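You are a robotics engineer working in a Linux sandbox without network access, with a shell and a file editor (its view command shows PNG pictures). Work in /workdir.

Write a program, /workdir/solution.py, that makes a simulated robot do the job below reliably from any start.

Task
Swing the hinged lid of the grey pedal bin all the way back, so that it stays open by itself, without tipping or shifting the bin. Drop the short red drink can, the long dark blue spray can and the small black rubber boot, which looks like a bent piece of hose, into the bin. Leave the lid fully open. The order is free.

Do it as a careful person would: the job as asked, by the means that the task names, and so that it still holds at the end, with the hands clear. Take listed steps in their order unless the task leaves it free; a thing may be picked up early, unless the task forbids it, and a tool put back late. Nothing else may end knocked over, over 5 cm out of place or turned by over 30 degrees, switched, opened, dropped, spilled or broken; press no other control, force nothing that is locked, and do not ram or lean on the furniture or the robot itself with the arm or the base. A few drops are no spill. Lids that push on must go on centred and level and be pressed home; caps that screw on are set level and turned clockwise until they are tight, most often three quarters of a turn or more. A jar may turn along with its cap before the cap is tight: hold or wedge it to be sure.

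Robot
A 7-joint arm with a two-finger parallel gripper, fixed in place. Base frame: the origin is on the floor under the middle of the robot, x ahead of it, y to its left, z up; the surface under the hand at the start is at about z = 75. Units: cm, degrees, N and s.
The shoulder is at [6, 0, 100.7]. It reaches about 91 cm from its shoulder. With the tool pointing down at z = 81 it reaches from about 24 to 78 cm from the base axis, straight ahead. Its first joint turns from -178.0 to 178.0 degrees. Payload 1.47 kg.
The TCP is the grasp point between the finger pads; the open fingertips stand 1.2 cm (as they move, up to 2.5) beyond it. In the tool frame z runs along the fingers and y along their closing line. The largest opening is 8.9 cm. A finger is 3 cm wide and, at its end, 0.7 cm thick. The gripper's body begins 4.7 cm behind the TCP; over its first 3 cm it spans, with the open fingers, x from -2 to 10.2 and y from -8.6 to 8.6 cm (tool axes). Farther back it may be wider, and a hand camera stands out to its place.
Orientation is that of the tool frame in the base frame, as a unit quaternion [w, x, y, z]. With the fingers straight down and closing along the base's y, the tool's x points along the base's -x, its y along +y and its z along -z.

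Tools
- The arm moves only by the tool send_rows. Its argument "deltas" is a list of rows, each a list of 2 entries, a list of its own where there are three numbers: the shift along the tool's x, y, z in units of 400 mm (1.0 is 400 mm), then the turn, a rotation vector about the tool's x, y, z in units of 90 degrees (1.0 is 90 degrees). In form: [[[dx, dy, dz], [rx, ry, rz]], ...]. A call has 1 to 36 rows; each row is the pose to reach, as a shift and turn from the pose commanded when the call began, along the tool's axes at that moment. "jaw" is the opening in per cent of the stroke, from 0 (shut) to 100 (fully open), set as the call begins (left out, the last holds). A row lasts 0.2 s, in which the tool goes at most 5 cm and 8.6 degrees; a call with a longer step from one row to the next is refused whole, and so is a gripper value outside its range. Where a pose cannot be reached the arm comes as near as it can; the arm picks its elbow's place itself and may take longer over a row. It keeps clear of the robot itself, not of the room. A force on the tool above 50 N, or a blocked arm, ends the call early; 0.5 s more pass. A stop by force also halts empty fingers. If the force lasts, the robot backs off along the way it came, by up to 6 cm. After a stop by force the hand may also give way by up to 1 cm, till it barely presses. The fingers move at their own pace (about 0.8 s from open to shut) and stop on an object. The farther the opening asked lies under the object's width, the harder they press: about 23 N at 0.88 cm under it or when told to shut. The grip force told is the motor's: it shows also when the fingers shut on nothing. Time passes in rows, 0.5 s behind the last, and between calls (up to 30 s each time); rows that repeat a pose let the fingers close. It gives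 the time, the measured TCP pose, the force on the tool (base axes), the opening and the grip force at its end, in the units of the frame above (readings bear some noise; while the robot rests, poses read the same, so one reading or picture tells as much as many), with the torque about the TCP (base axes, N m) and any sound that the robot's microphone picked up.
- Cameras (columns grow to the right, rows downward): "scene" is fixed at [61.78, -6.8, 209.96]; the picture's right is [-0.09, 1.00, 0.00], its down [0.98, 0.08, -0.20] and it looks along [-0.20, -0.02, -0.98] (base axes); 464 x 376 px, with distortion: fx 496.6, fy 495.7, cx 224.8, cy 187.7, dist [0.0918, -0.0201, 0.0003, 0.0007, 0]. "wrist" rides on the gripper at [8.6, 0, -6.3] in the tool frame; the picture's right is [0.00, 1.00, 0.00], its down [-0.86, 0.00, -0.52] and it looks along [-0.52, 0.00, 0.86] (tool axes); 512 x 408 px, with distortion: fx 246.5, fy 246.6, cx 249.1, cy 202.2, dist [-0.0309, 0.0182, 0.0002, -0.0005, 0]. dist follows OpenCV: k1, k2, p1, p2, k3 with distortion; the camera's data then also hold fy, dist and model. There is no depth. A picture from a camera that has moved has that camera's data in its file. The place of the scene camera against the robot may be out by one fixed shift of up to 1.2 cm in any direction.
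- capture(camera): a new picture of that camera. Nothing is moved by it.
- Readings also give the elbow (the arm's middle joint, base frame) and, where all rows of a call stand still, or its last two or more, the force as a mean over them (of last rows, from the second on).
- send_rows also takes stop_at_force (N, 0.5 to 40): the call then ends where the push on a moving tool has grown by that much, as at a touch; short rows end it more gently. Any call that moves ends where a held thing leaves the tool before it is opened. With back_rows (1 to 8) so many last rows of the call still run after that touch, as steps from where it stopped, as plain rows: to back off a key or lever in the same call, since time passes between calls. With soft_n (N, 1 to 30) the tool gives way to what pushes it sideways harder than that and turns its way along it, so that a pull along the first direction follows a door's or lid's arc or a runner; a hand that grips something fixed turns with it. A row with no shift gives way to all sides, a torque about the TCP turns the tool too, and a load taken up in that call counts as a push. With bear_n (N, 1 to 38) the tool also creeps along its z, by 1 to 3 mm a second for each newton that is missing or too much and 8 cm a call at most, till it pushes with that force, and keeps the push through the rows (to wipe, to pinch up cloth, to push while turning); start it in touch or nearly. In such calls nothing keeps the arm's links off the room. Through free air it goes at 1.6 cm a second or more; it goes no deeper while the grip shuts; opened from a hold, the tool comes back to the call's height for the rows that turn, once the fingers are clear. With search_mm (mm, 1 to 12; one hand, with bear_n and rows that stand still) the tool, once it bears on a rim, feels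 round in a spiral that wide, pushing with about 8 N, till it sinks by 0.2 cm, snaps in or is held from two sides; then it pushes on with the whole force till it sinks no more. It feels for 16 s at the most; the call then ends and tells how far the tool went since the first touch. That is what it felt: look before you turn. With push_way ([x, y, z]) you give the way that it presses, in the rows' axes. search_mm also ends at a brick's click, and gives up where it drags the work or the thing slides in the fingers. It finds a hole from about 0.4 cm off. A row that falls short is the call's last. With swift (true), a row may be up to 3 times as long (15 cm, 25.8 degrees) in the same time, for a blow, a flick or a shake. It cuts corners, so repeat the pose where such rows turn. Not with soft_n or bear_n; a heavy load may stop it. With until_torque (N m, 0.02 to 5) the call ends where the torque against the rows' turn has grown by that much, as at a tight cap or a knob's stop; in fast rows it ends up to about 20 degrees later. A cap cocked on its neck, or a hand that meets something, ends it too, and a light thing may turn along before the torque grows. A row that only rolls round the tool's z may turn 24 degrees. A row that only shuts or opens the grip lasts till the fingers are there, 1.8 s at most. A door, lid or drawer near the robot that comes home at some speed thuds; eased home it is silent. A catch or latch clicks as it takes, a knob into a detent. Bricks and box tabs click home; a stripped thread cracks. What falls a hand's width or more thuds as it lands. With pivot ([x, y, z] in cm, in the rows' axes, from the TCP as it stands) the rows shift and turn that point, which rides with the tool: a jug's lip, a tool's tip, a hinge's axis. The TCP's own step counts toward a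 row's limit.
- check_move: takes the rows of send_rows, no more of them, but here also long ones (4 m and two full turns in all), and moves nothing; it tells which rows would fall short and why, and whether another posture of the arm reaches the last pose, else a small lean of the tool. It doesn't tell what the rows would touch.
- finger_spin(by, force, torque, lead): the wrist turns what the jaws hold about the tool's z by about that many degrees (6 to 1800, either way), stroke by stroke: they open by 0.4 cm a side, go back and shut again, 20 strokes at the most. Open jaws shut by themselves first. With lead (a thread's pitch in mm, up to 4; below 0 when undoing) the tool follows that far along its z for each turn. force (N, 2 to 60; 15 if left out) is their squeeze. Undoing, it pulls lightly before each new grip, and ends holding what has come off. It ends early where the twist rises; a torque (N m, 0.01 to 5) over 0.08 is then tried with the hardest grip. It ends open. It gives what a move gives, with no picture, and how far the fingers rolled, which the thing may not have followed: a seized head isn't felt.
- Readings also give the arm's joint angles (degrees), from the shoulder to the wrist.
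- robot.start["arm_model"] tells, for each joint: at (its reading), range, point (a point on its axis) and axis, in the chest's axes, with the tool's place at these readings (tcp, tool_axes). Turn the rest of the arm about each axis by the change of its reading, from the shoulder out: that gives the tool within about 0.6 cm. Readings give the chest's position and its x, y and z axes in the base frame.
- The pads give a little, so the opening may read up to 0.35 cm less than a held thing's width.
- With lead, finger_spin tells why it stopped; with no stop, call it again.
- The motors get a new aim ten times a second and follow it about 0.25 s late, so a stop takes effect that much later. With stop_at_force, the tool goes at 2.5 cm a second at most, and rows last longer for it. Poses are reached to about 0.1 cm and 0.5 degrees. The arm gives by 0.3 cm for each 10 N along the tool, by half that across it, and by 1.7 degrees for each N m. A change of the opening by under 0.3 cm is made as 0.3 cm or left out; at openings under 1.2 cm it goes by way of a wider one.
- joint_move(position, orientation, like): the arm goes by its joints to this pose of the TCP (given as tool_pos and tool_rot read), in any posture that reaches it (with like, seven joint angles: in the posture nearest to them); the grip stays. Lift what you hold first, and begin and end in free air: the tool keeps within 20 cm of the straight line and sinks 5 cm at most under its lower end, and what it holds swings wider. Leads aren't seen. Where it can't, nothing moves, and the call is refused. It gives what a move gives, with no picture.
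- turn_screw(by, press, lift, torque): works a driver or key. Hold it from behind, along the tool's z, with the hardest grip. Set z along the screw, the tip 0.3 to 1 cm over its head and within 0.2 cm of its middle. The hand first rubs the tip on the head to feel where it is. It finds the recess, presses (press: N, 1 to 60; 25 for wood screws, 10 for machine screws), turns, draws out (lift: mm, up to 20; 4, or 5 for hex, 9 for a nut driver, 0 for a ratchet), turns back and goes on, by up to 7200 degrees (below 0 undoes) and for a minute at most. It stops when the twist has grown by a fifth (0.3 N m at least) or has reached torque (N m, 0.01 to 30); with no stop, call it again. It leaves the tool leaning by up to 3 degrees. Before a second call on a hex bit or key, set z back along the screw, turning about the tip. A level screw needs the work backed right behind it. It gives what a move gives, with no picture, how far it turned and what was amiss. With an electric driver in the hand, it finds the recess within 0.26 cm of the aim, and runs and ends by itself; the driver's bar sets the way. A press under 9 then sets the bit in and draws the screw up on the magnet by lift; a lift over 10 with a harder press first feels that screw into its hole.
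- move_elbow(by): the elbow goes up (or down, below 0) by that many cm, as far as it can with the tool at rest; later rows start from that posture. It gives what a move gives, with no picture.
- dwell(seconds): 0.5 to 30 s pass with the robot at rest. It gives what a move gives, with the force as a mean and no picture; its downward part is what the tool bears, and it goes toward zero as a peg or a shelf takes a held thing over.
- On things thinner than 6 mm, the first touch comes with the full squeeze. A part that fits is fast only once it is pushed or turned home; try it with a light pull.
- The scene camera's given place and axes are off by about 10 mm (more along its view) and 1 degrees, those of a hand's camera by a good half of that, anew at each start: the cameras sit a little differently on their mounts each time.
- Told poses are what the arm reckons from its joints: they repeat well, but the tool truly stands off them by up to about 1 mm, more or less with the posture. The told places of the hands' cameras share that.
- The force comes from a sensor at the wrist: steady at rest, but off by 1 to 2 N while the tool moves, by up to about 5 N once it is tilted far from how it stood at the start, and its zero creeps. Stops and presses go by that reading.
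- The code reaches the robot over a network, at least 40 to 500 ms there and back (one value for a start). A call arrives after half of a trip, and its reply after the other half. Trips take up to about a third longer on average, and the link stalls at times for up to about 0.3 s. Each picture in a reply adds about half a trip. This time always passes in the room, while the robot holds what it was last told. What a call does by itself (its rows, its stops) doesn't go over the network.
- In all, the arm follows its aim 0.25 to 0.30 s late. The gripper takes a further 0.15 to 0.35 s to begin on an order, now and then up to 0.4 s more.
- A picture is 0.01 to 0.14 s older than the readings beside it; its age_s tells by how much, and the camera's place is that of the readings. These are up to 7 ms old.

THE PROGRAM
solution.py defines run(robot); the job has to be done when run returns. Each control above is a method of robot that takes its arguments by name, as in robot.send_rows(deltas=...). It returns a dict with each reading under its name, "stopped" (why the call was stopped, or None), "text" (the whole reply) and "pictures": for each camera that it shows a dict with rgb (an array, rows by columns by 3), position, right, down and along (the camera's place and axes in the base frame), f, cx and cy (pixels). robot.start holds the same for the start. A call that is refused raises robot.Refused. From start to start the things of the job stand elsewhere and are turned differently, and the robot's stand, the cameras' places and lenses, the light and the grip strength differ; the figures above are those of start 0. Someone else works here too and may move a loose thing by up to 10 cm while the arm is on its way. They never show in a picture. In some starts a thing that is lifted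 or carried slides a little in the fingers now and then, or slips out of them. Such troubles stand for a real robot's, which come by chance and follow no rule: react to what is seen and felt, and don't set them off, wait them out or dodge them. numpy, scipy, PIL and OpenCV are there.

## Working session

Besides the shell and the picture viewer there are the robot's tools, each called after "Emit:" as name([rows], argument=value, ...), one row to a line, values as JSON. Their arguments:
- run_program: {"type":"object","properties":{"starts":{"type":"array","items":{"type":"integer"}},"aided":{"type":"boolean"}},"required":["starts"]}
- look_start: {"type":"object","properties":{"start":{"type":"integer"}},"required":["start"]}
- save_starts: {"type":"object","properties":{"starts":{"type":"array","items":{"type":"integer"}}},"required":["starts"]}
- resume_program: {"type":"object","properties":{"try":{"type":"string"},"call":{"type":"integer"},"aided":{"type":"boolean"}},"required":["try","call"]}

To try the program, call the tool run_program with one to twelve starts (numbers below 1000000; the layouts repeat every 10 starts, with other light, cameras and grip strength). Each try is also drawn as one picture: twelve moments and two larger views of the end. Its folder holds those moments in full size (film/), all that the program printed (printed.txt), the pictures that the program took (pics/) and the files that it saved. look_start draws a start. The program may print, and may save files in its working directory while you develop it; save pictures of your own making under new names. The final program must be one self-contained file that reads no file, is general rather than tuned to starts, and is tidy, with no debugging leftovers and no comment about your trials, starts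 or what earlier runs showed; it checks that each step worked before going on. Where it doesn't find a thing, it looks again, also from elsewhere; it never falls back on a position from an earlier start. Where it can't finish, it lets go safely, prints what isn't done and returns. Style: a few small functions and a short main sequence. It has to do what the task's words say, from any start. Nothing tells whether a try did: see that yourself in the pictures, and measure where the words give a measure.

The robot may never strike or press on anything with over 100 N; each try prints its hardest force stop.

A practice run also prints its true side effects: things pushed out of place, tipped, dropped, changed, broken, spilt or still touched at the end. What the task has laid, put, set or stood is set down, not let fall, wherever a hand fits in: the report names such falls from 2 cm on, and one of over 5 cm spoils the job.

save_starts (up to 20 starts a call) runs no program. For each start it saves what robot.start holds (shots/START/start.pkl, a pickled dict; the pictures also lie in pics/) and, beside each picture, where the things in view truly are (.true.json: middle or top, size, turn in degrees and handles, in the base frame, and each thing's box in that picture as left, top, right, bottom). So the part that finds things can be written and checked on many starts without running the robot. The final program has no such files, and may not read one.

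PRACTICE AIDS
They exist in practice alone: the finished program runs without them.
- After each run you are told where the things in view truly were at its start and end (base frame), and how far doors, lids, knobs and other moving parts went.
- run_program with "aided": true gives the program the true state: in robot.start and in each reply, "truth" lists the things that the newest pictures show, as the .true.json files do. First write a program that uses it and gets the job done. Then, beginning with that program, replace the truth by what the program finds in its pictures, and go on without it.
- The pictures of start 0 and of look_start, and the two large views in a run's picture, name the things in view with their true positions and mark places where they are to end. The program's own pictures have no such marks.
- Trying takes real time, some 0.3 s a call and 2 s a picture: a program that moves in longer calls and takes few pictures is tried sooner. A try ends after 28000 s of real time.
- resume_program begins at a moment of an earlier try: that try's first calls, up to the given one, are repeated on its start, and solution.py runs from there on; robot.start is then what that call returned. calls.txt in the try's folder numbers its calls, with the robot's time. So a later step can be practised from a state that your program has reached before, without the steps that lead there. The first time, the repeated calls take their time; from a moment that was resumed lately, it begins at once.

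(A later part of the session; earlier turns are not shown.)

```bash
cd /workdir && ls && wc -l dev/*.py && for s in 2 3 4 7 8 10; do echo == $s; grep -n -i "trouble\|Not done" runs/011_start$s/printed.txt | head -20; done
```

```text
dev
pics
runs
shots
solution.py
start0
tmp
   84 dev/base.py
   48 dev/debug.py
   21 dev/e1.py
   40 dev/e2.py
   38 dev/e3.py
   90 dev/p1_geom.py
  157 dev/p2_vision.py
  141 dev/p3_motion.py
  302 dev/p4_job.py
   10 dev/sheet.py
   10 dev/tlib.py
   44 dev/vis0.py
  985 total
== 2
24:Trouble with the lid: stopped in row 8: the force on the tool changed by as much as was asked; the commanded pose now lies on the row's line, as far along as the tool got.
46:Trouble with the lid: stopped in row 8: the force on the tool changed by as much as was asked; the commanded pose now lies on the row's line, as far along as the tool got.
69:Trouble with the lid: stopped in row 8: the force on the tool changed by as much as was asked; the commanded pose now lies on the row's line, as far along as the tool got.
93:Trouble with the lid: stopped in row 8: the force on the tool changed by as much as was asked; the commanded pose now lies on the row's line, as far along as the tool got.
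115:Trouble with the lid: stopped in row 8: the force on the tool changed by as much as was asked; the commanded pose now lies on the row's line, as far along as the tool got.
137:Trouble with the lid: stopped in row 8: the force on the tool changed by as much as was asked; the commanded pose now lies on the row's line, as far along as the tool got.
159:Trouble with the lid: stopped in row 8: the force on the tool changed by as much as was asked; the commanded pose now lies on the row's line, as far along as the tool got.
181:Trouble with the lid: stopped in row 8: the force on the tool changed by as much as was asked; the commanded pose now lies on the row's line, as far along as the tool got.
== 3
24:Trouble with the lid: stopped in row 8: the force on the tool changed by as much as was asked; the commanded pose now lies on the row's line, as far along as the tool got.
46:Trouble with the lid: stopped in row 7: the force on the tool changed by as much as was asked; the commanded pose now lies on the row's line, as far along as the tool got.
68:Trouble with the lid: stopped in row 8: the force on the tool changed by as much as was asked; the commanded pose now lies on the row's line, as far along as the tool got.
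90:Trouble with the lid: stopped in row 8: the force on the tool changed by as much as was asked; the commanded pose now lies on the row's line, as far along as the tool got.
== 4
63:Trouble with the spray can: it has moved.
== 7
24:Trouble with the lid: stopped in row 8: the force on the tool changed by as much as was asked; the commanded pose now lies on the row's line, as far along as the tool got.
47:Trouble with the lid: stopped in row 7: the force on the tool changed by as much as was asked; the commanded pose now lies on the row's line, as far along as the tool got.
72:Trouble with the lid: stopped in row 8: the force on the tool changed by as much as was asked; the commanded pose now lies on the row's line, as far along as the tool got.
96:Trouble with the lid: stopped in row 8: the force on the tool changed by as much as was asked; the commanded pose now lies on the row's line, as far along as the tool got.
119:Trouble with the lid: stopped in row 8: the force on the tool changed by as much as was asked; the commanded pose now lies on the row's line, as far along as the tool got.
142:Trouble with the lid: stopped in row 8: the force on the tool changed by as much as was asked; the commanded pose now lies on the row's line, as far along as the tool got.
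165:Trouble with the lid: stopped in row 8: the force on the tool changed by as much as was asked; the commanded pose now lies on the row's line, as far along as the tool got.
== 8
26:Trouble with the lid: stopped in row 8: the force on the tool changed by as much as was asked; the commanded pose now lies on the row's line, as far along as the tool got.
48:Trouble with the lid: stopped in row 8: the force on the tool changed by as much as was asked; the commanded pose now lies on the row's line, as far along as the tool got.
70:Trouble with the lid: stopped in row 8: the force on the tool changed by as much as was asked; the commanded pose now lies on the row's line, as far along as the tool got.
92:Trouble with the lid: stopped in row 8: the force on the tool changed by as much as was asked; the commanded pose now lies on the row's line, as far along as the tool got.
114:Trouble with the lid: stopped in row 9: the force on the tool changed by as much as was asked; the commanded pose now lies on the row's line, as far along as the tool got.
136:Trouble with the lid: stopped in row 8: the force on the tool changed by as much as was asked; the commanded pose now lies on the row's line, as far along as the tool got.
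158:Trouble with the lid: stopped in row 8: the force on the tool changed by as much as was asked; the commanded pose now lies on the row's line, as far along as the tool got.
== 10
24:Trouble with the lid: stopped in row 8: the force on the tool changed by as much as was asked; the commanded pose now lies on the row's line, as far along as the tool got.
127:Trouble with the boot: no longer where it was seen.
204:Trouble with the boot: no longer where it was seen.
236:Trouble with the boot: no longer where it was seen.
268:Trouble with the boot: it has moved.
308:Trouble with the boot: no longer where it was seen.
340:Trouble with the boot: it has moved.
380:Trouble with the boot: no longer where it was seen.
412:Trouble with the boot: it has moved.
452:Trouble with the boot: no longer where it was seen.
455:Not done: boot
```

```bash
cd /workdir && cat dev/p1_geom.py dev/p2_vision.py
```

```text
"""Swing the pedal bin's lid open and drop the drink can, the spray can and the boot into the bin.

Units are cm, degrees and N. Poses are 4 x 4 matrices in the base frame; most helpers take stacks of them.
"""
from collections import namedtuple
from contextlib import suppress

import cv2
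import numpy as np
from numpy.linalg import inv, norm
from scipy import ndimage
from scipy.spatial import KDTree
from scipy.spatial.transform import Rotation

X, Y, Z = np.eye(3)
TABLE = 75.0
REACH = 90.0

# The bin's frame stands on the table under its middle, with x pointing from the lid's tab to the hinge.
RIM, MOUTH, OUTER = 34.7, 11.5, 12.4
HINGE, WIDE_OPEN = (12.5, 0, 34.9), 94.0

# A thing is a tube round a spine. It is gripped at its origin, across x or turned from there by one of `skews`.
Thing = namedtuple('Thing', 'name colour spine radius skews')
SPRAY = Thing('spray can', 'blue', np.array([[-10, 0, 0], [10, 0, 0]]), 2.8, [0])
DRINK = Thing('drink can', 'red', np.array([[-2.4, 0, 0], [2.4, 0, 0]]), 3.25, [0, 90])
UPRIGHT = DRINK._replace(spine=DRINK.spine[:, ::-1], skews=[0, -45, 45, 90])
BOOT = Thing('boot', 'black', np.array([[-4.6, -3, 0], [-2.6, -0.8, 0], [0, 0, 0], [2.6, -0.8, 0], [4.6, -3, 0]]),
             1.5, [0, -20, 20, -40, 40])
THINGS = (SPRAY, DRINK, BOOT)
Find = namedtuple('Find', 'thing pose match')
Held = namedtuple('Held', 'thing pose path')


class Trouble(Exception):
    """A step did not work."""


# ---------------------------------------------------------------- geometry

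def shift(x=0, y=0, z=0):
    offset = np.stack(np.broadcast_arrays(x, y, z), -1)
    pose = np.tile(np.eye(4), offset.shape[:-1] + (1, 1))
    pose[..., :3, 3] = offset
    return pose


def turn(axis, angle):
    pose = shift(np.zeros(np.shape(angle)))
    turns = Rotation.from_rotvec(np.outer(angle, axis), degrees=True)
    pose[..., :3, :3] = turns.as_matrix().reshape(pose[..., :3, :3].shape)
    return pose


def stand(x, y, yaw=0, height=0):
    return shift(x, y, TABLE + height) @ turn(Z, yaw)


def aim(pitch):
    """The tool pointing along x, dipped by `pitch`, with its camera on top."""
    return turn(Y, pitch) @ np.array([[0, 0, 1, 0], [0, -1, 0, 0], [1, 0, 0, 0], [0, 0, 0, 1]])


def apply(pose, points):
    return np.asarray(points) @ np.swapaxes(pose[..., :3, :3], -1, -2) + pose[..., None, :3, 3]


def twist(pose):
    """The rotation vector of a pose."""
    return Rotation.from_matrix(pose[..., :3, :3]).as_rotvec(degrees=True)


def arc(radius, height, first=0, last=360, count=48):
    angles = np.radians(np.linspace(first, last, count, endpoint=False) + (last - first) / count / 2)
    return np.column_stack([radius * np.cos(angles), radius * np.sin(angles), np.full(count, height)])


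def grid(*axes):
    return np.stack(np.meshgrid(*axes, indexing='ij'), -1)


def search(score, guess, span, step):
    """Coarse-to-fine grid search for the parameters of the highest score."""
    for _ in range(3):
        trials = grid(*[g + np.arange(-s, s + d / 2, d) for g, s, d in zip(guess, span, step)]).reshape(-1, len(span))
        scores = score(*trials.T)
        guess, span, step = trials[scores.argmax()], np.minimum(span, np.multiply(step, 2 / 3)), np.divide(step, 3)
    return guess, scores.max()


# ---------------------------------------------------------------- seeing

def edge(start, end, outward, count=8):
    """Pairs of points just inside and just outside a straight edge."""
    line = np.linspace(start, end, count)
    return np.array([line - outward, line + outward])


def mirrored(*edges):
    half = np.concatenate(edges, 1)
    return np.concatenate([half, half * [1, -1, 1]], 1)


# Outlines as pairs of points. The first of each pair is darker; for the lid it is less warm in colour.
FINGER_EDGES = mirrored(edge((1.5, 5.27, -2.4), (1.5, 5.18, 0.9), 0.06 * Y, 12),
                        edge((1.5, 4.65, 1.07), (1.5, 5.1, 1.07), 0.07 * Z, 6),
                        edge((1.2, 4.45, 1), (-1.1, 4.45, 1), 0.1 * Z, 12),
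                        edge((-1.26, 4.45, 0.8), (-1.4, 4.45, -2.2), -0.15 * X, 12))
FINGER_BOX = grid([-1.9, 1.9], [4.1, 6.2], [-4, 1.4]).reshape(-1, 3)
LID_EDGES = np.array([arc(OUTER - 0.6, RIM + 1.2), arc(OUTER + 0.6, RIM + 1.2)])
LID_FACE = np.vstack([arc(radius, RIM + 2, count=2 * radius) for radius in (3, 6, 9)])
MOUTH_EDGES = np.array([arc(MOUTH - 0.25, RIM), arc(MOUTH + 0.25, RIM)])
PEDAL_EDGES = mirrored(edge((-17.4, 0.3, 3.8), (-17.4, 3.8, 3.8), -0.5 * X, 6),
                       edge((-13.3, 4.7, 3.8), (-16.7, 4.7, 3.8), 0.5 * Y, 6))
BAND_EDGES = mirrored(*[np.array([arc(12.3, z + d, 118, 156, 12), arc(12.3, z - d, 118, 156, 12)])
                        for z, d in ((RIM, -0.25), (RIM - 0.87, 0.25))])
CELL, MATCH = 0.4, 0.53
TOP_VIEW = grid(np.arange(-40, REACH + 15, CELL), np.arange(-REACH - 15, REACH + 15, CELL), [TABLE])[:, :, 0]


class View:
    """A picture as maps of lightness, redness and warmth, to be read at places in the room."""

    def __init__(self, picture, tool, offset=0, grey=0):
        self.lens, self.tool = picture, tool
        self.axes = np.column_stack([picture[name] for name in ('right', 'down', 'along')])
        self.eye = picture['position'] + tool[:3, :3] @ (offset + np.zeros(3))
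        self.colours = np.log(cv2.GaussianBlur(np.float32(picture['rgb']), (0, 0), 1) + 4.0) - grey
        r, g, b = np.moveaxis(self.colours, -1, 0)
        self.light, self.red, self.warm = (r + g + b) / 3, r - 1.5 * g + 0.5 * b, r - b

    def pixels(self, points):
        local = (points - self.eye) @ self.axes
        x, y = np.moveaxis(np.clip(local[..., :2] / np.maximum(local[..., 2:], 1e-3), -1.6, 1.6), -1, 0)
        lens, rr = self.lens, x * x + y * y
        k1, k2, p1, p2, k3 = lens.get('dist', np.zeros(5))
        gain = 1 + rr * (k1 + rr * (k2 + rr * k3)) + 2 * (p1 * y + p2 * x)
        return np.array([lens['cy'] + lens.get('fy', lens['f']) * (y * gain + p1 * rr),
                         lens['cx'] + lens['f'] * (x * gain + p2 * rr)])

    def read(self, image, points):
        """The map's values at these points; NaN where they are out of sight."""
        return ndimage.map_coordinates(image, self.pixels(points), order=1, cval=np.nan)

    def contrast(self, image, poses, edges, full=0.4):
        """How clearly an outline shows at each pose, from -1 to 1."""
        inside, outside = (self.read(image, apply(poses, side)) for side in edges)
        return np.nan_to_num(np.tanh((outside - inside) / full)).mean(-1)

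    def hide(self, corners):
        """Blank out the convex body with these corners."""
        hull = cv2.convexHull(np.int32(self.pixels(corners)[::-1].T))
        covered = cv2.fillConvexPoly(np.zeros(self.light.shape, np.uint8), hull, 1) > 0
        for image in (self.colours, self.light, self.red, self.warm):
            image[covered] = np.nan


def camera_offset(views):
    """How far the hand's camera sits from its told place, going by the open fingers in its pictures."""
    def score(x, y, z):
        return sum(view.contrast(view.light, view.tool @ shift(-x, -y, -z), FINGER_EDGES) for view in views)
    return search(score, (0, 0, 0), (1.4, 1.2, 1.8), (0.1, 0.1, 0.15))[0]


def spot_lid(view):
    """The middle of the shut lid, a grey disc on a browner ground, or None."""
    def score(x, y):
        face = view.read(view.warm, apply(stand(x, y), LID_FACE))
        grey = np.mean(face < np.nanmedian(view.warm) - 0.06, axis=-1)
        return grey * view.contrast(view.warm, stand(x, y), LID_EDGES, 0.08)
    middle, best = search(score, (40, 0), (50, 85), (1, 1))
    return middle if best > 0.66 else None


def grey_of(view, x, y):
    """The colour that the grey lid has in this picture."""
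    patch = apply(stand(x, y), LID_FACE)
    return np.nanmedian([view.read(view.colours[..., c], patch) for c in range(3)], axis=1)


def fit_bin(view, edges, guess, span):
    """The bin's pose near a guess, going by one of its outlines, and how clearly that shows."""
    def score(x, y, yaw):
        return view.contrast(view.light, guess @ shift(x, y) @ turn(Z, yaw), edges)
    (x, y, yaw), clarity = search(score, (0, 0, 0), span, (0.3, 0.3, 3))
    return guess @ shift(x, y) @ turn(Z, yaw), clarity


def colour_mask(view, colour, points):
    """Which points of a top view have a thing's colour, and which are in sight."""
    light, red, warm = (view.read(image, points) for image in (view.light, view.red, view.warm))
    if colour == 'red':
        mask = red > 0.33
    elif colour == 'blue':
        mask = ndimage.binary_closing(warm < -0.04, iterations=2)
    else:
        glow = np.nan_to_num(light + warm / 2, nan=-9)
        mask = (glow < ndimage.grey_closing(glow, 17) - 0.5) & (warm > -0.04) & (warm < 0.55)
    return ndimage.binary_opening(mask), np.isfinite(light)


def silhouette(thing, poses, eye, points):
    """For each pose of the thing, which of the lines of sight to these points meet its mantle."""
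    rays = (points - eye) / norm(points - eye, axis=-1, keepdims=True)
    spine, hits = np.moveaxis(apply(poses, thing.spine) - eye, 1, 0), False
    for a, b in zip(spine, spine[1:]):
        length = norm(b[0] - a[0])
        axis, middle = (b - a) / length, (a + b) / 2
        slope, start = axis @ rays.T, np.sum(axis * middle, 1, keepdims=True)
        across, nearest = 1 - slope ** 2, middle @ rays.T - slope * start
        depth = nearest ** 2 - across * (np.sum(middle ** 2, 1, keepdims=True) - start ** 2 - thing.radius ** 2)
        along = slope * (nearest - np.sqrt(np.abs(depth))) / (across + 1e-9) - start
        hits = hits | ((depth > 0) & (np.abs(along) < length / 2 + 0.1))
    return hits


def fit_thing(view, thing, points, blob):
    """The pose in which the thing best covers a blob of its colour, given as a mask over points in sight."""
    middle = points[blob].mean(0)
    near = blob | (norm(points - middle, axis=1) < norm(thing.spine, axis=1).max() + thing.radius + 1.5)
    points, blob = points[near], blob[near]

    def score(x, y, yaw):
        hits = silhouette(thing, stand(x, y, yaw, thing.radius), view.eye, points)
        return (hits & blob).sum(1) / (hits | blob).sum(1)
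    (x, y, yaw), match = search(score, (*middle[:2], 0), (2, 2, 180 if thing is BOOT else 90), (1, 1, 15))
    return Find(thing, stand(x, y, yaw, thing.radius), match)


def locate(view, thing):
    """The best match for a thing within the arm's reach, or None."""
    points = TOP_VIEW + thing.radius * Z
    mask, seen = colour_mask(view, thing.colour, points)
    labels = ndimage.label(mask)[0][seen]
    size = 2 * thing.radius * norm(np.diff(thing.spine, axis=0), axis=1).sum() / CELL ** 2
    areas = np.bincount(labels)
    blobs = [labels == k for k in np.flatnonzero((areas > 0.4 * size) & (areas < 4 * size))]
    finds = [fit_thing(view, shape, points[seen], blob) for shape in ((DRINK, UPRIGHT) if thing is DRINK else [thing])
             for blob in blobs if 25 < norm(points[seen][blob, :2].mean(0)) < REACH]
    return max((find for find in finds if find.match > MATCH), key=lambda find: find.match, default=None)


def tall_red(view):
    """Where a top view shows something red that is too tall and wide for the drink can, and what is in sight."""
    low, high = (view.read(view.red, TOP_VIEW[::5, ::5] + height * Z) for height in (3, 11))
    labels = ndimage.label((low > 0.3) & (high > 0.3), np.ones((3, 3)))[0]
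    return (labels > 0) & (np.bincount(labels.ravel())[labels] > 18), np.isfinite(low + high)
```

```bash
cd /workdir && cat dev/p3_motion.py dev/debug.py dev/build.sh
```

```text
# ---------------------------------------------------------------- planning

# Each joint's offset from the one before with the arm stretched upward, its axis and the range to plan in.
OFFSETS = [(6, 0, 100.7), (0, 0, 0), (0, 0, 29.3), (5.25, 0, 0), (-7.75, 0, 34.25), (0, 0, 0), (-7.6, 0, 9.7)]
AXES = np.array([Z, Y, Z, Y, Z, Y, Z])
LOWEST, HIGHEST = np.array([[-170, -110, -150, 36, -130, -90, -170], [170, 110, 150, 168, 130, 165, 170]])
SHOULDER, FLANGE = shift(*OFFSETS[0][:2]), shift(z=14.98) @ turn(Z, 180)
MAST = (-9, 16)

# Spheres that cover the arm: link (7 is the tool), place in that link's frame, radius.
BODY = np.array([(1, 0, 6.5, 10, 5.5), (1, 0, 0, 14, 5.5), (1, 0, 0, 21, 5.3), (2, 5.25, 1, 0, 5.5), (3, 0, -7, 0, 5.2),
                 (3, -6.25, -7, 7.7, 5.2), (3, -7.75, 0, 9.7, 5), (3, -7.75, 0, 14.7, 4.8), (4, 0, -0.5, -14.5, 4.6),
                 (4, 0, -6, -7.5, 4.2), (4, 0, -5.5, 0, 5), (5, 0, 1, 0, 5), (5, -7.6, 0, -0.5, 4.6),
                 (5, -7.6, 0, 5.5, 4.3), (7, 0, 0, -14.2, 4.3), (7, 8.6, 0, -6.3, 2.5), (7, 5.4, 0, -9.2, 2)]
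                + [(7, x, side * y, z, radius) for side in (-1, 1) for x, y, z, radius in
                   ((0, 2, -8.5, 4), (0, 6.5, -6.2, 2.3), (0, 5, -2, 1.7), (-0.8, 4.8, 0.5, 0.8), (0.8, 4.8, 0.5, 0.8))])
FINGERTIPS = np.array([(x, side * y, z) for x in (-1.5, 1.5) for side in (-1, 1) for y, z in ((5.2, 1.2), (4, 2), (2.2, 2.5))])
RANDOM = np.random.default_rng(0)


def links(postures):
    """The frames of the seven links and of the tool."""
    frames = [np.eye(4)]
    for offset, axis, angle in zip(OFFSETS, AXES, np.moveaxis(postures, -1, 0)):
        frames.append(frames[-1] @ shift(*offset) @ turn(axis, angle))
    return np.stack(frames[1:] + [frames[-1] @ FLANGE], -3)


def solve(poses, postures, rounds):
    """Move each posture toward its pose with the least joint motion; also tells which ones get there."""
    for _ in range(rounds):
        frames = links(postures)
        tool, axes = frames[:, 7], np.einsum('njab,jb->nja', frames[:, :7, :3, :3], AXES)
        error = np.hstack([(poses - tool)[:, :3, 3] / 30, np.radians(twist(poses @ inv(tool)))])
        jacobian = np.dstack([np.cross(axes, (tool[:, None] - frames[:, :7])[..., :3, 3]) / 30, axes])
        size = norm(error, axis=1, keepdims=True)
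        push = np.linalg.solve(jacobian.swapaxes(1, 2) @ jacobian + 1e-3 * np.eye(6), (error / np.maximum(1, size / 0.3))[..., None])
        postures = np.clip(postures + np.degrees(jacobian @ push)[..., 0], LOWEST, HIGHEST)
    return postures, size[:, 0] < 0.003


def bearing(pose):
    """The direction from the shoulder to a pose."""
    x, y = np.moveaxis((pose - SHOULDER)[..., :2, 3], -1, 0)
    return np.degrees(np.arctan2(y, x))


def seeds(poses, swivel):
    """Rough postures for these poses, with the elbow swung aside by `swivel`."""
    postures = np.tile([0.0, -15, swivel, 100, 0, 60, 0], (len(poses), 1))
    postures[:, 0] = bearing(poses) - swivel
    postures[:, 6] = twist(inv(links(postures)[:, 7]) @ poses)[:, 2]
    return postures


def beads(thing, pose):
    """Closely spaced points along a thing's spine."""
    return apply(pose, np.linspace(thing.spine[:-1], thing.spine[1:], 2 + np.ptp(thing.spine).astype(int) // 4).reshape(-1, 3))


class Room:
    """What is known of the surroundings, and how clear of them the arm stays."""

    def __init__(self):
        self.bin, self.lid = None, 0
        self.finds, self.target, self.held = {}, None, None
        self.tall = np.zeros(TOP_VIEW[::5, ::5].shape[:2], bool)

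    def obstacles(self):
        """Points on the surfaces of all that stands on the table, and of the robot's mast."""
        parts = [arc(2.7, z, count=8) + (*MAST, 0) for z in range(75, 170, 3)]
        parts += [TOP_VIEW[::5, ::5][self.tall] + z * Z for z in (4, 8, 12)]
        for thing, pose, _ in self.finds.values():
            if thing.name != self.target:
                parts += [beads(thing, pose) + thing.radius * way for way in (X, -X, Y, -Y, Z)]
        if self.bin is not None:
            wall = [arc(radius, z) for radius in (MOUTH, OUTER) for z in np.linspace(0, RIM, 18)]
            lid = [arc(radius, z) - HINGE[0] * X for radius in np.linspace(2, OUTER, 6) for z in (0, 3)]
            parts += [apply(self.bin, np.vstack([*wall, *PEDAL_EDGES])),
                      apply(self.bin @ shift(*HINGE) @ turn(Y, self.lid), np.vstack(lid))]
        return KDTree(np.vstack(parts))

    def gaps(self, postures, floor=TABLE + 2):
        """The free space round each sphere of the arm and of what it holds."""
        spheres = BODY
        if self.held:
            thing, pose, _ = self.held
            spheres = np.vstack([BODY, [(7, *bead, thing.radius + 0.5) for bead in beads(thing, pose)]])
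        frames = links(postures)[..., spheres[:, 0].astype(int), :3, :]
        points = np.sum(frames[..., :3] * spheres[:, None, 1:4], -1) + frames[..., 3]
        distance = self.obstacles().query(points, distance_upper_bound=12)[0]
        return np.minimum(distance, points[..., 2] - floor) - spheres[:, 4]


def crowding(gaps, margin):
    return np.sum(np.maximum(margin - gaps, 0) ** 2, -1)


def plan(room, now, paths, penalties=0, least=0):
    """The best of several tool paths that the arm can follow with a gap of `least`, and the posture to begin it in."""
    starts = [np.tile(now, (len(paths), 1))] + [seeds(paths[:, 0], swivel) for swivel in (-60, -25, 0, 25, 60)]
    costs = np.tile(penalties + np.zeros(len(paths)), len(starts))
    paths = np.tile(paths, (len(starts), 1, 1, 1))
    track = [solve(paths[:, 0], np.vstack(starts), 25)]
    for poses in paths.swapaxes(0, 1)[1:]:
        track.append(solve(poses, track[-1][0], 4))
    postures, reached = (np.stack(part, 1) for part in zip(*track))
    gaps = room.gaps(postures, TABLE - 3).min(1)
    spare = np.minimum(postures - LOWEST, HIGHEST - postures).min(1)
    costs += crowding(gaps, 4) + crowding(spare, 12) / 20
    costs += norm(postures[:, 0, 2::2], axis=1) / 60 + norm(postures[:, 0] - now, axis=1) / 40
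    costs[~reached.all(1) | (gaps.min(1) < least)] = np.inf
    if np.isinf(costs.min()):
        raise Trouble('the arm cannot get there freely')
    return paths[costs.argmin()], postures[costs.argmin(), 0]


def route(room, start, goal):
    """The corners of a short and free way between two postures, found by narrowing down random detours."""
    def along(corners, count):
        return np.concatenate(np.linspace(corners[..., :-1, :], corners[..., 1:, :], count, axis=-2).swapaxes(0, -3), -2)

    def cost(ways):
        postures = along(ways, 12)
        steps = norm(np.diff(links(postures)[..., 7, :3, 3], axis=1), axis=-1) + norm(np.diff(postures, axis=1), axis=-1) / 4
        return np.sum(steps * (1 + crowding(room.gaps(postures[:, 1:]), 6) / 4), 1)

    way = np.array([start, goal])
    gaps = room.gaps(along(way, 40))
    if np.all(gaps > np.minimum(gaps[[0, -1]].min(0) - 0.5, 5)):
        return way
    way = np.linspace(start, goal, 4)
    for spread in np.geomspace(30, 3, 10):
        ways = np.tile(way, (120, 1, 1))
        ways[:, 1:3] = np.clip(way[1:3] + spread * RANDOM.normal(size=(120, 2, 7)), LOWEST, HIGHEST)
        way = ways[cost(ways).argsort()[:8]].mean(0)
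    if np.any(room.gaps(along(way, 30)) < np.minimum(gaps[[0, -1]].min(0) - 0.5, 1.5)):
        raise Trouble('found no free way')
    return way


# ---------------------------------------------------------------- DEBUG (development only)
import pickle, time, sys
np.set_printoptions(precision=2, suppress=True, linewidth=200)
_S = {'n': 0, 'truth': {}}
_KNOWN = ('clock','tool_pos','tool_rot','force','ft_torque','finger_gap','grasp_force','joint angles','elbow','chest position','chest axes','mean force',"joints allow a turn about the tool's z of")
class _Spy:
    def __init__(s, robot): s._r = robot; s.start = robot.start; s.Refused = robot.Refused
    def __getattr__(s, name):
        def f(**kw):
            try: r = getattr(s._r, name)(**kw)
            except s.Refused as e:
                print('   REFUSED', name, kw, e); raise
            tr = r.get('truth'); tr = tr if isinstance(tr, list) else []
            for t in tr: _S['truth'][t['name']] = t
            if name == 'capture':
                _S['n'] += 1; arm = _S['arm']; fr = sys._getframe(2).f_code.co_name
                pickle.dump({'pic': r['pictures'][kw['camera']], 'truth': tr, 'tool': arm.tool, 'offset': arm.offset, 'grey': arm.grey, 'gap': arm.gap,
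                             'bin': _S['room'].bin, 'held': _S['room'].held and _S['room'].held.pose}, open(f"snap_{_S['n']:02d}_{kw['camera']}_{fr}.pkl", 'wb'))
                print(f"   cap {_S['n']} {kw['camera']} {fr}", [(t['name'][:5], t.get('centre', t.get('top')), t.get('now', t.get('yaw')), t.get('tilt')) for t in tr])
            else:
                extra = [l for l in r['text'].split('\n') if l.split(':')[0] not in _KNOWN and l.strip()]
                q = np.array(r['joint angles'])
                dev = f" dq={np.abs(q - kw['like']).max():.1f}" if 'like' in kw else ''
                if not (name == 'dwell' or (name == 'send_rows' and len(kw['deltas']) == 1)) or extra:
                    print(f"   {name[:5]} t={r['clock']:.1f} p={np.array(r['tool_pos']).round(1)} q={q.round().astype(int)}{dev} F={r['force']} T={r['ft_torque']} gap={r['finger_gap']} stop={r['stopped']}", extra or '')
                elif name == 'dwell': print('   dwell', r['tool_pos'], r['force'])
            return r
        return f
def _wrap(name, show):
    f = globals()[name]
    def g(*a, **k):
        t0 = time.process_time(); r = f(*a, **k); print(f' {name} {time.process_time() - t0:.1f}s', show(r, *a)); return r
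    globals()[name] = g
def _p(P): return np.r_[P[:3, 3], np.degrees(np.arctan2(P[1, 0], P[0, 0]))].round(2)
_wrap('locate', lambda r, v, t: (t.name, r and (_p(r.pose), round(float(r.match), 2), 'UP' if r.thing is UPRIGHT else '')))
_wrap('fit_bin', lambda r, *a: (_p(r[0]), round(float(r[1]), 2)))
_wrap('spot_lid', lambda r, *a: r)
_wrap('camera_offset', lambda r, *a: r)
_wrap('plan', lambda r, room, *a: (r[0][-1][:3, 3], 'z', r[0][-1][:3, 2], 'x', r[0][-1][:3, 0], r[1].round()))
_wrap('route', lambda r, room, *a: (len(r), 'gap', room.gaps(np.concatenate([np.linspace(a, b, 20) for a, b in zip(r, r[1:])])).min().round(1)))
_run, _ai, _ri = run, Arm.__init__, Room.__init__
def _a(s, robot): _ai(s, robot); _S.setdefault('arm', s)
def _r(s): _ri(s); _S['room'] = s
Arm.__init__, Room.__init__ = _a, _r
def run(robot):
    _run(_Spy(robot))
#!/bin/sh
cd /workdir
cat dev/p1_geom.py dev/p2_vision.py dev/p3_motion.py dev/p4_job.py > tmp/clean.py
if [ "$1" = debug ]; then cat tmp/clean.py dev/debug.py > solution.py; else cp tmp/clean.py solution.py; fi
python3 -c "import solution"; rm -rf __pycache__
```

```bash
cd /workdir && cat dev/p4_job.py
```

```text
# ---------------------------------------------------------------- moving

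EMPTY = 1.0


class Arm:
    """The robot's controls and latest readings. A move that is refused or stopped raises Trouble."""

    def __init__(self, robot):
        self.robot, self.path = robot, None
        self.note(robot.start)
        self.offset, self.grey = 0, 0
        self.first_views = [View(robot.start['pictures']['wrist'], self.tool)]

    def note(self, reply):
        self.tool = shift(*reply['tool_pos'])
        self.tool[:3, :3] = Rotation.from_quat(np.roll(reply['tool_rot'], -1)).as_matrix()
        self.posture, self.force = np.array(reply['joint angles']), np.array(reply['force'])
        self.gap = reply['finger_gap']

    def call(self, control, **arguments):
        try:
            reply = getattr(self.robot, control)(**arguments)
        except self.robot.Refused as refusal:
            raise Trouble(f'refused: {refusal}') from None
        self.note(reply)
        if reply['stopped']:
            raise Trouble(reply['stopped'])

    def follow(self, poses, **options):
        """Take the tool through these poses in straight lines."""
        rows = [np.zeros((2, 3))]
        for pose in inv(self.tool) @ poses:
            row = np.array([pose[:3, 3], twist(pose)])
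            count = int(max(norm(row - rows[-1], axis=1) / (3, 7))) + 1
            rows.extend(np.linspace(rows[-1], row, count + 1)[1:])
        self.call('send_rows', deltas=(np.array(rows[1:]) / [[40], [90]]).tolist(), **options)
        if norm((self.tool - poses[-1])[:3, 3]) > 1:
            raise Trouble('the hand fell short')

    def retrace(self):
        """Go back to the start of the path that the tool is on."""
        path, self.path = self.path, None
        if path is not None:
            nearest = norm((path - self.tool)[:, :3, 3], axis=1).argmin()
            self.follow(path[max(nearest - 1, 0)::-1])

    def jaw(self, percent):
        self.follow([self.tool] * 7, jaw=percent)

    def travel(self, room, goal):
        """Go to a posture by a free way, in moves that are short enough to stay on it."""
        corners = route(room, self.posture, goal)
        for start, end in zip(corners, corners[1:]):
            for posture in np.linspace(start, end, int(np.abs(end - start).max() / 45) + 2)[1:]:
                tool = links(posture)[7]
                self.call('joint_move', position=tool[:3, 3].tolist(), like=posture.tolist(),
                          orientation=np.roll(Rotation.from_matrix(tool[:3, :3]).as_quat(), 1).tolist())
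                if room.held and self.gap < EMPTY:
                    raise Trouble('it slipped out of the fingers')

    def go(self, room, pose):
        self.travel(room, plan(room, self.posture, pose[None, None], least=1.5)[1])

    def close_in(self, room, offer, look=None, least=0):
        """Go to the start of the best path on offer, correcting it after each look, and return that path."""
        for _ in range(6):
            path, posture = plan(room, self.posture, *offer(room), least)
            if np.abs(posture - self.posture).max() < 6:
                self.path = path
                return path
            self.travel(room, posture)
            if look:
                look(self, room)
        raise Trouble('it does not keep still')

    def look(self):
        """A picture from the hand with the open fingers blanked out. The first ones also calibrate the camera."""
        picture = self.robot.capture(camera='wrist')['pictures']['wrist']
        if len(self.first_views) < 3:
            self.first_views.append(View(picture, self.tool))
            self.offset = camera_offset(self.first_views)
        view = View(picture, self.tool, self.offset, self.grey)
        for side in (-1, 1):
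            view.hide(apply(self.tool, FINGER_BOX * [1, side, 1]))
        return view


# ---------------------------------------------------------------- the lid

def outlook(direction, pitch):
    """A high pose near the robot from which the hand's camera overlooks the table."""
    return SHOULDER @ turn(Z, direction) @ shift(36, 0, 126) @ aim(pitch)


def facing(x, y):
    return stand(x, y, bearing(stand(x, y)))


def find_bin(arm, room):
    """Find the shut bin and which way it faces; its lid also gives the camera's white balance."""
    middle = spot_lid(View(arm.robot.capture(camera='scene')['pictures']['scene'], arm.tool))
    directions = [0, -35, 35, -70, 70]
    if middle is not None:
        room.bin = facing(*middle)
        directions.insert(0, bearing(room.bin))
    for direction in directions:
        arm.go(room, outlook(direction, 36))
        view = arm.look()
        middle = spot_lid(view)
        if middle is not None:
            room.bin, clarity = fit_bin(view, PEDAL_EDGES, facing(*middle), (0.6, 0.6, 90))
            if clarity > 0.4:
                arm.grey = arm.grey + grey_of(view, *middle)
                return
    raise Trouble('the bin was not found')


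def swings(room):
    """Paths on which a shut fingertip's corner goes in under the lid's tab and raises it upright, and their penalties."""
    angles = np.r_[-5, -5, -5, np.arange(-4, 89, 4), 90]
    reach = np.r_[30.5, 28, np.interp(angles[2:], (8, 20), (25.6, 24.5))]
    corners = room.bin @ shift(*HINGE) @ turn(Y, angles) @ shift(-reach) @ turn(Y, -angles)
    yaw, pitch = grid((0, -13, 13, -26, 26), (10, 18, 26)).reshape(-1, 2).T
    hands = turn(Z, yaw) @ aim(pitch) @ shift(-1.4, -0.6 * np.sign(yaw), -2.5)
    return corners @ hands[:, None], np.abs(yaw) / 10 + pitch / 5


def look_at_band(arm, room):
    room.bin, clarity = fit_bin(arm.look(), BAND_EDGES, room.bin, (2.1, 2.1, 0))
    if clarity < 0.35:
        raise Trouble('the bin is not where it was seen')


def ease_back(arm, room):
    """Nudge the upright lid on, and tell whether its stop was felt."""
    onward, free = room.bin[:3, 0], arm.force
    for _ in range(40):
        arm.follow([shift(*0.08 * onward) @ arm.tool])
        if (free - arm.force) @ onward > 1.2:
            return True
    return False


def check_lid(arm, room):
    """See from the front, with the hand well clear, that the lid stays up and where the bin's mouth is."""
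    arm.go(room, room.bin @ shift(-14, 0, 59) @ aim(22))
    pose, clarity = fit_bin(arm.look(), MOUTH_EDGES, room.bin, (11, 11, 0))
    if clarity < 0.55:
        room.lid = 0
        raise Trouble('the lid does not stand open')
    room.bin = pose


def open_lid(arm, room):
    find_bin(arm, room)
    path = arm.close_in(room, swings, look_at_band, least=-np.inf)
    arm.jaw(0)
    arm.follow(path[:3], stop_at_force=3)
    arm.follow(path[3:], stop_at_force=5)
    room.lid, arm.path = WIDE_OPEN, None
    if not ease_back(arm, room):
        print("The lid's stop was not felt, so it may not be all the way back.")
    arm.follow([arm.tool @ shift(z=-7)])
    arm.jaw(100)
    check_lid(arm, room)


# ---------------------------------------------------------------- the things

def look_at_table(arm, room):
    """Note the things and the tall clutter in sight, and tell whether the thing in turn is among them."""
    view = arm.look()
    view.hide(apply(room.bin, np.vstack([arc(OUTER + 0.7, 0), arc(OUTER + 0.7, RIM + 1)])))
    view.hide(apply(room.bin, PEDAL_EDGES[1]))
    view.hide(apply(room.bin @ shift(*HINGE) @ turn(Y, room.lid) @ shift(-HINGE[0]), arc(OUTER + 2, 0)))
    tall, seen = tall_red(view)
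    room.tall[seen] = tall[seen]
    finds = {thing.name: find for thing in THINGS if (find := locate(view, thing))}
    room.finds.update(finds)
    return room.target in finds


def survey(arm, room):
    """Look for the thing in turn where it was last seen, then all round the bin."""
    known = room.finds.pop(room.target, None)
    directions = [bearing(known.pose)] if known else []
    for direction in directions + [bearing(room.bin) + side for side in (45, 75, 20, -15, -45)]:
        arm.go(room, outlook(direction, 48))
        if look_at_table(arm, room):
            return
    raise Trouble('not found on the table')


def look_at_target(arm, room):
    if not look_at_table(arm, room):
        raise Trouble('no longer where it was seen')


def grips(room):
    """Paths down to all sound grips on the thing in turn, and their penalties."""
    thing, pose, _ = room.finds[room.target]
    flip, skew, roll, dip = grid((0, 180), thing.skews, (0, -12, 12, -25, 25), (0, 12, 24, 35)).reshape(-1, 4).T
    poses = pose @ turn(Z, flip + skew) @ turn(X, roll) @ aim(90 - dip)
    short = np.maximum((TABLE + 0.35 - apply(poses, FINGERTIPS)[..., 2].min(1)) / -poses[:, 2, 2], 0.5)
    paths = poses[:, None] @ shift(z=-short[:, None] - [13, 9.5, 6, 3, 0])
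    return paths[short < 1.8], (np.abs(skew) / 6 + np.abs(roll) / 3 + dip / 8)[short < 1.8]


def displacement(before, after):
    """How far a thing's ends lie from where they were."""
    old, new = (apply(find.pose, find.thing.spine) for find in (before, after))
    return min(norm(new - ends, axis=1).max() for ends in (old, old[::-1]))


def pick_up(arm, room):
    """Close in on the thing in turn, look once more from just above it, then grip it and lift it."""
    survey(arm, room)
    path = arm.close_in(room, grips, look_at_target)
    find = room.finds[room.target]
    arm.follow(path[:3], stop_at_force=4)
    look_at_target(arm, room)
    if displacement(find, room.finds[room.target]) > 1.5:
        raise Trouble('it has moved')
    find, change = room.finds[room.target], room.finds[room.target].pose - find.pose
    arm.path = path = shift(*change[:2, 3]) @ path
    arm.follow(path[2:], stop_at_force=4)
    arm.jaw(0)
    if abs(arm.gap - 2 * find.thing.radius) > 1.2:
        arm.jaw(100)
        raise Trouble('the grip missed')
    room.held = Held(find.thing, inv(arm.tool) @ find.pose, path)
    arm.retrace()


def drops(room):
    """Paths that lower the held thing into the middle of the bin's mouth, and their penalties."""
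    thing, held, _ = room.held
    yaw, pitch, depth = grid((0, -20, 20, -40, 40), (0, 15, 30, 45, 60), (1, 4, 7)).reshape(-1, 3).T
    poses = turn(Z, yaw) @ aim(pitch)
    spine = apply(poses @ held, thing.spine)
    low, high = spine.min(1), spine.max(1)
    x, y, _ = -(low + high).T / 2
    z = RIM - depth + thing.radius - low[:, 2]
    paths = room.bin @ shift(x[:, None], y[:, None], z[:, None] + np.outer(depth + 6, [1, 0.7, 0.35, 0])) @ poses[:, None]
    return paths, np.maximum(norm((high - low)[:, :2], axis=1) - 6, 0) ** 2 / 5 + np.abs(pitch - 45) / 15 - depth


def let_go(arm, room):
    arm.jaw(100)
    room.held = None
    arm.retrace()


def drop_in(arm, room):
    """Carry the held thing over the bin, lower it into the mouth and let go; then see that it is off the table."""
    source = room.held.path[-1]
    try:
        arm.follow(arm.close_in(room, drops, least=1), stop_at_force=4)
    except Trouble:
        if arm.gap > EMPTY or norm((arm.tool - room.bin)[:2, 3]) > MOUTH / 2:
            raise
    let_go(arm, room)
    del room.finds[room.target]
    check_lid(arm, room)
    arm.go(room, outlook(bearing(source), 48))
    if look_at_table(arm, room):
        raise Trouble('it is still on the table')


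def recover(arm, room):
    """Go back the way the hand came and empty it; a thing that is still held is set down where it lay."""
    arm.retrace()
    if room.held and arm.gap > EMPTY:
        path = arm.close_in(room, lambda room: (room.held.path[None], 0), least=-np.inf)
        with suppress(Trouble):
            arm.follow(path, stop_at_force=3)
    let_go(arm, room)


def run(robot):
    arm, room = Arm(robot), Room()
    left = list(THINGS)
    for _ in range(12):
        try:
            if not room.lid:
                open_lid(arm, room)
            if not room.held:
                room.target = left[0].name
                pick_up(arm, room)
            drop_in(arm, room)
            left = [thing for thing in left if thing.name != room.target]
        except Trouble as trouble:
            print(f'Trouble with the {room.target if room.lid else "lid"}: {trouble}.')
            left.append(left.pop(0))
            with suppress(Trouble):
                recover(arm, room)
        if not left:
            return
    print('Not done:', ', '.join(['lid'] * (not room.lid) + [thing.name for thing in left]))
```

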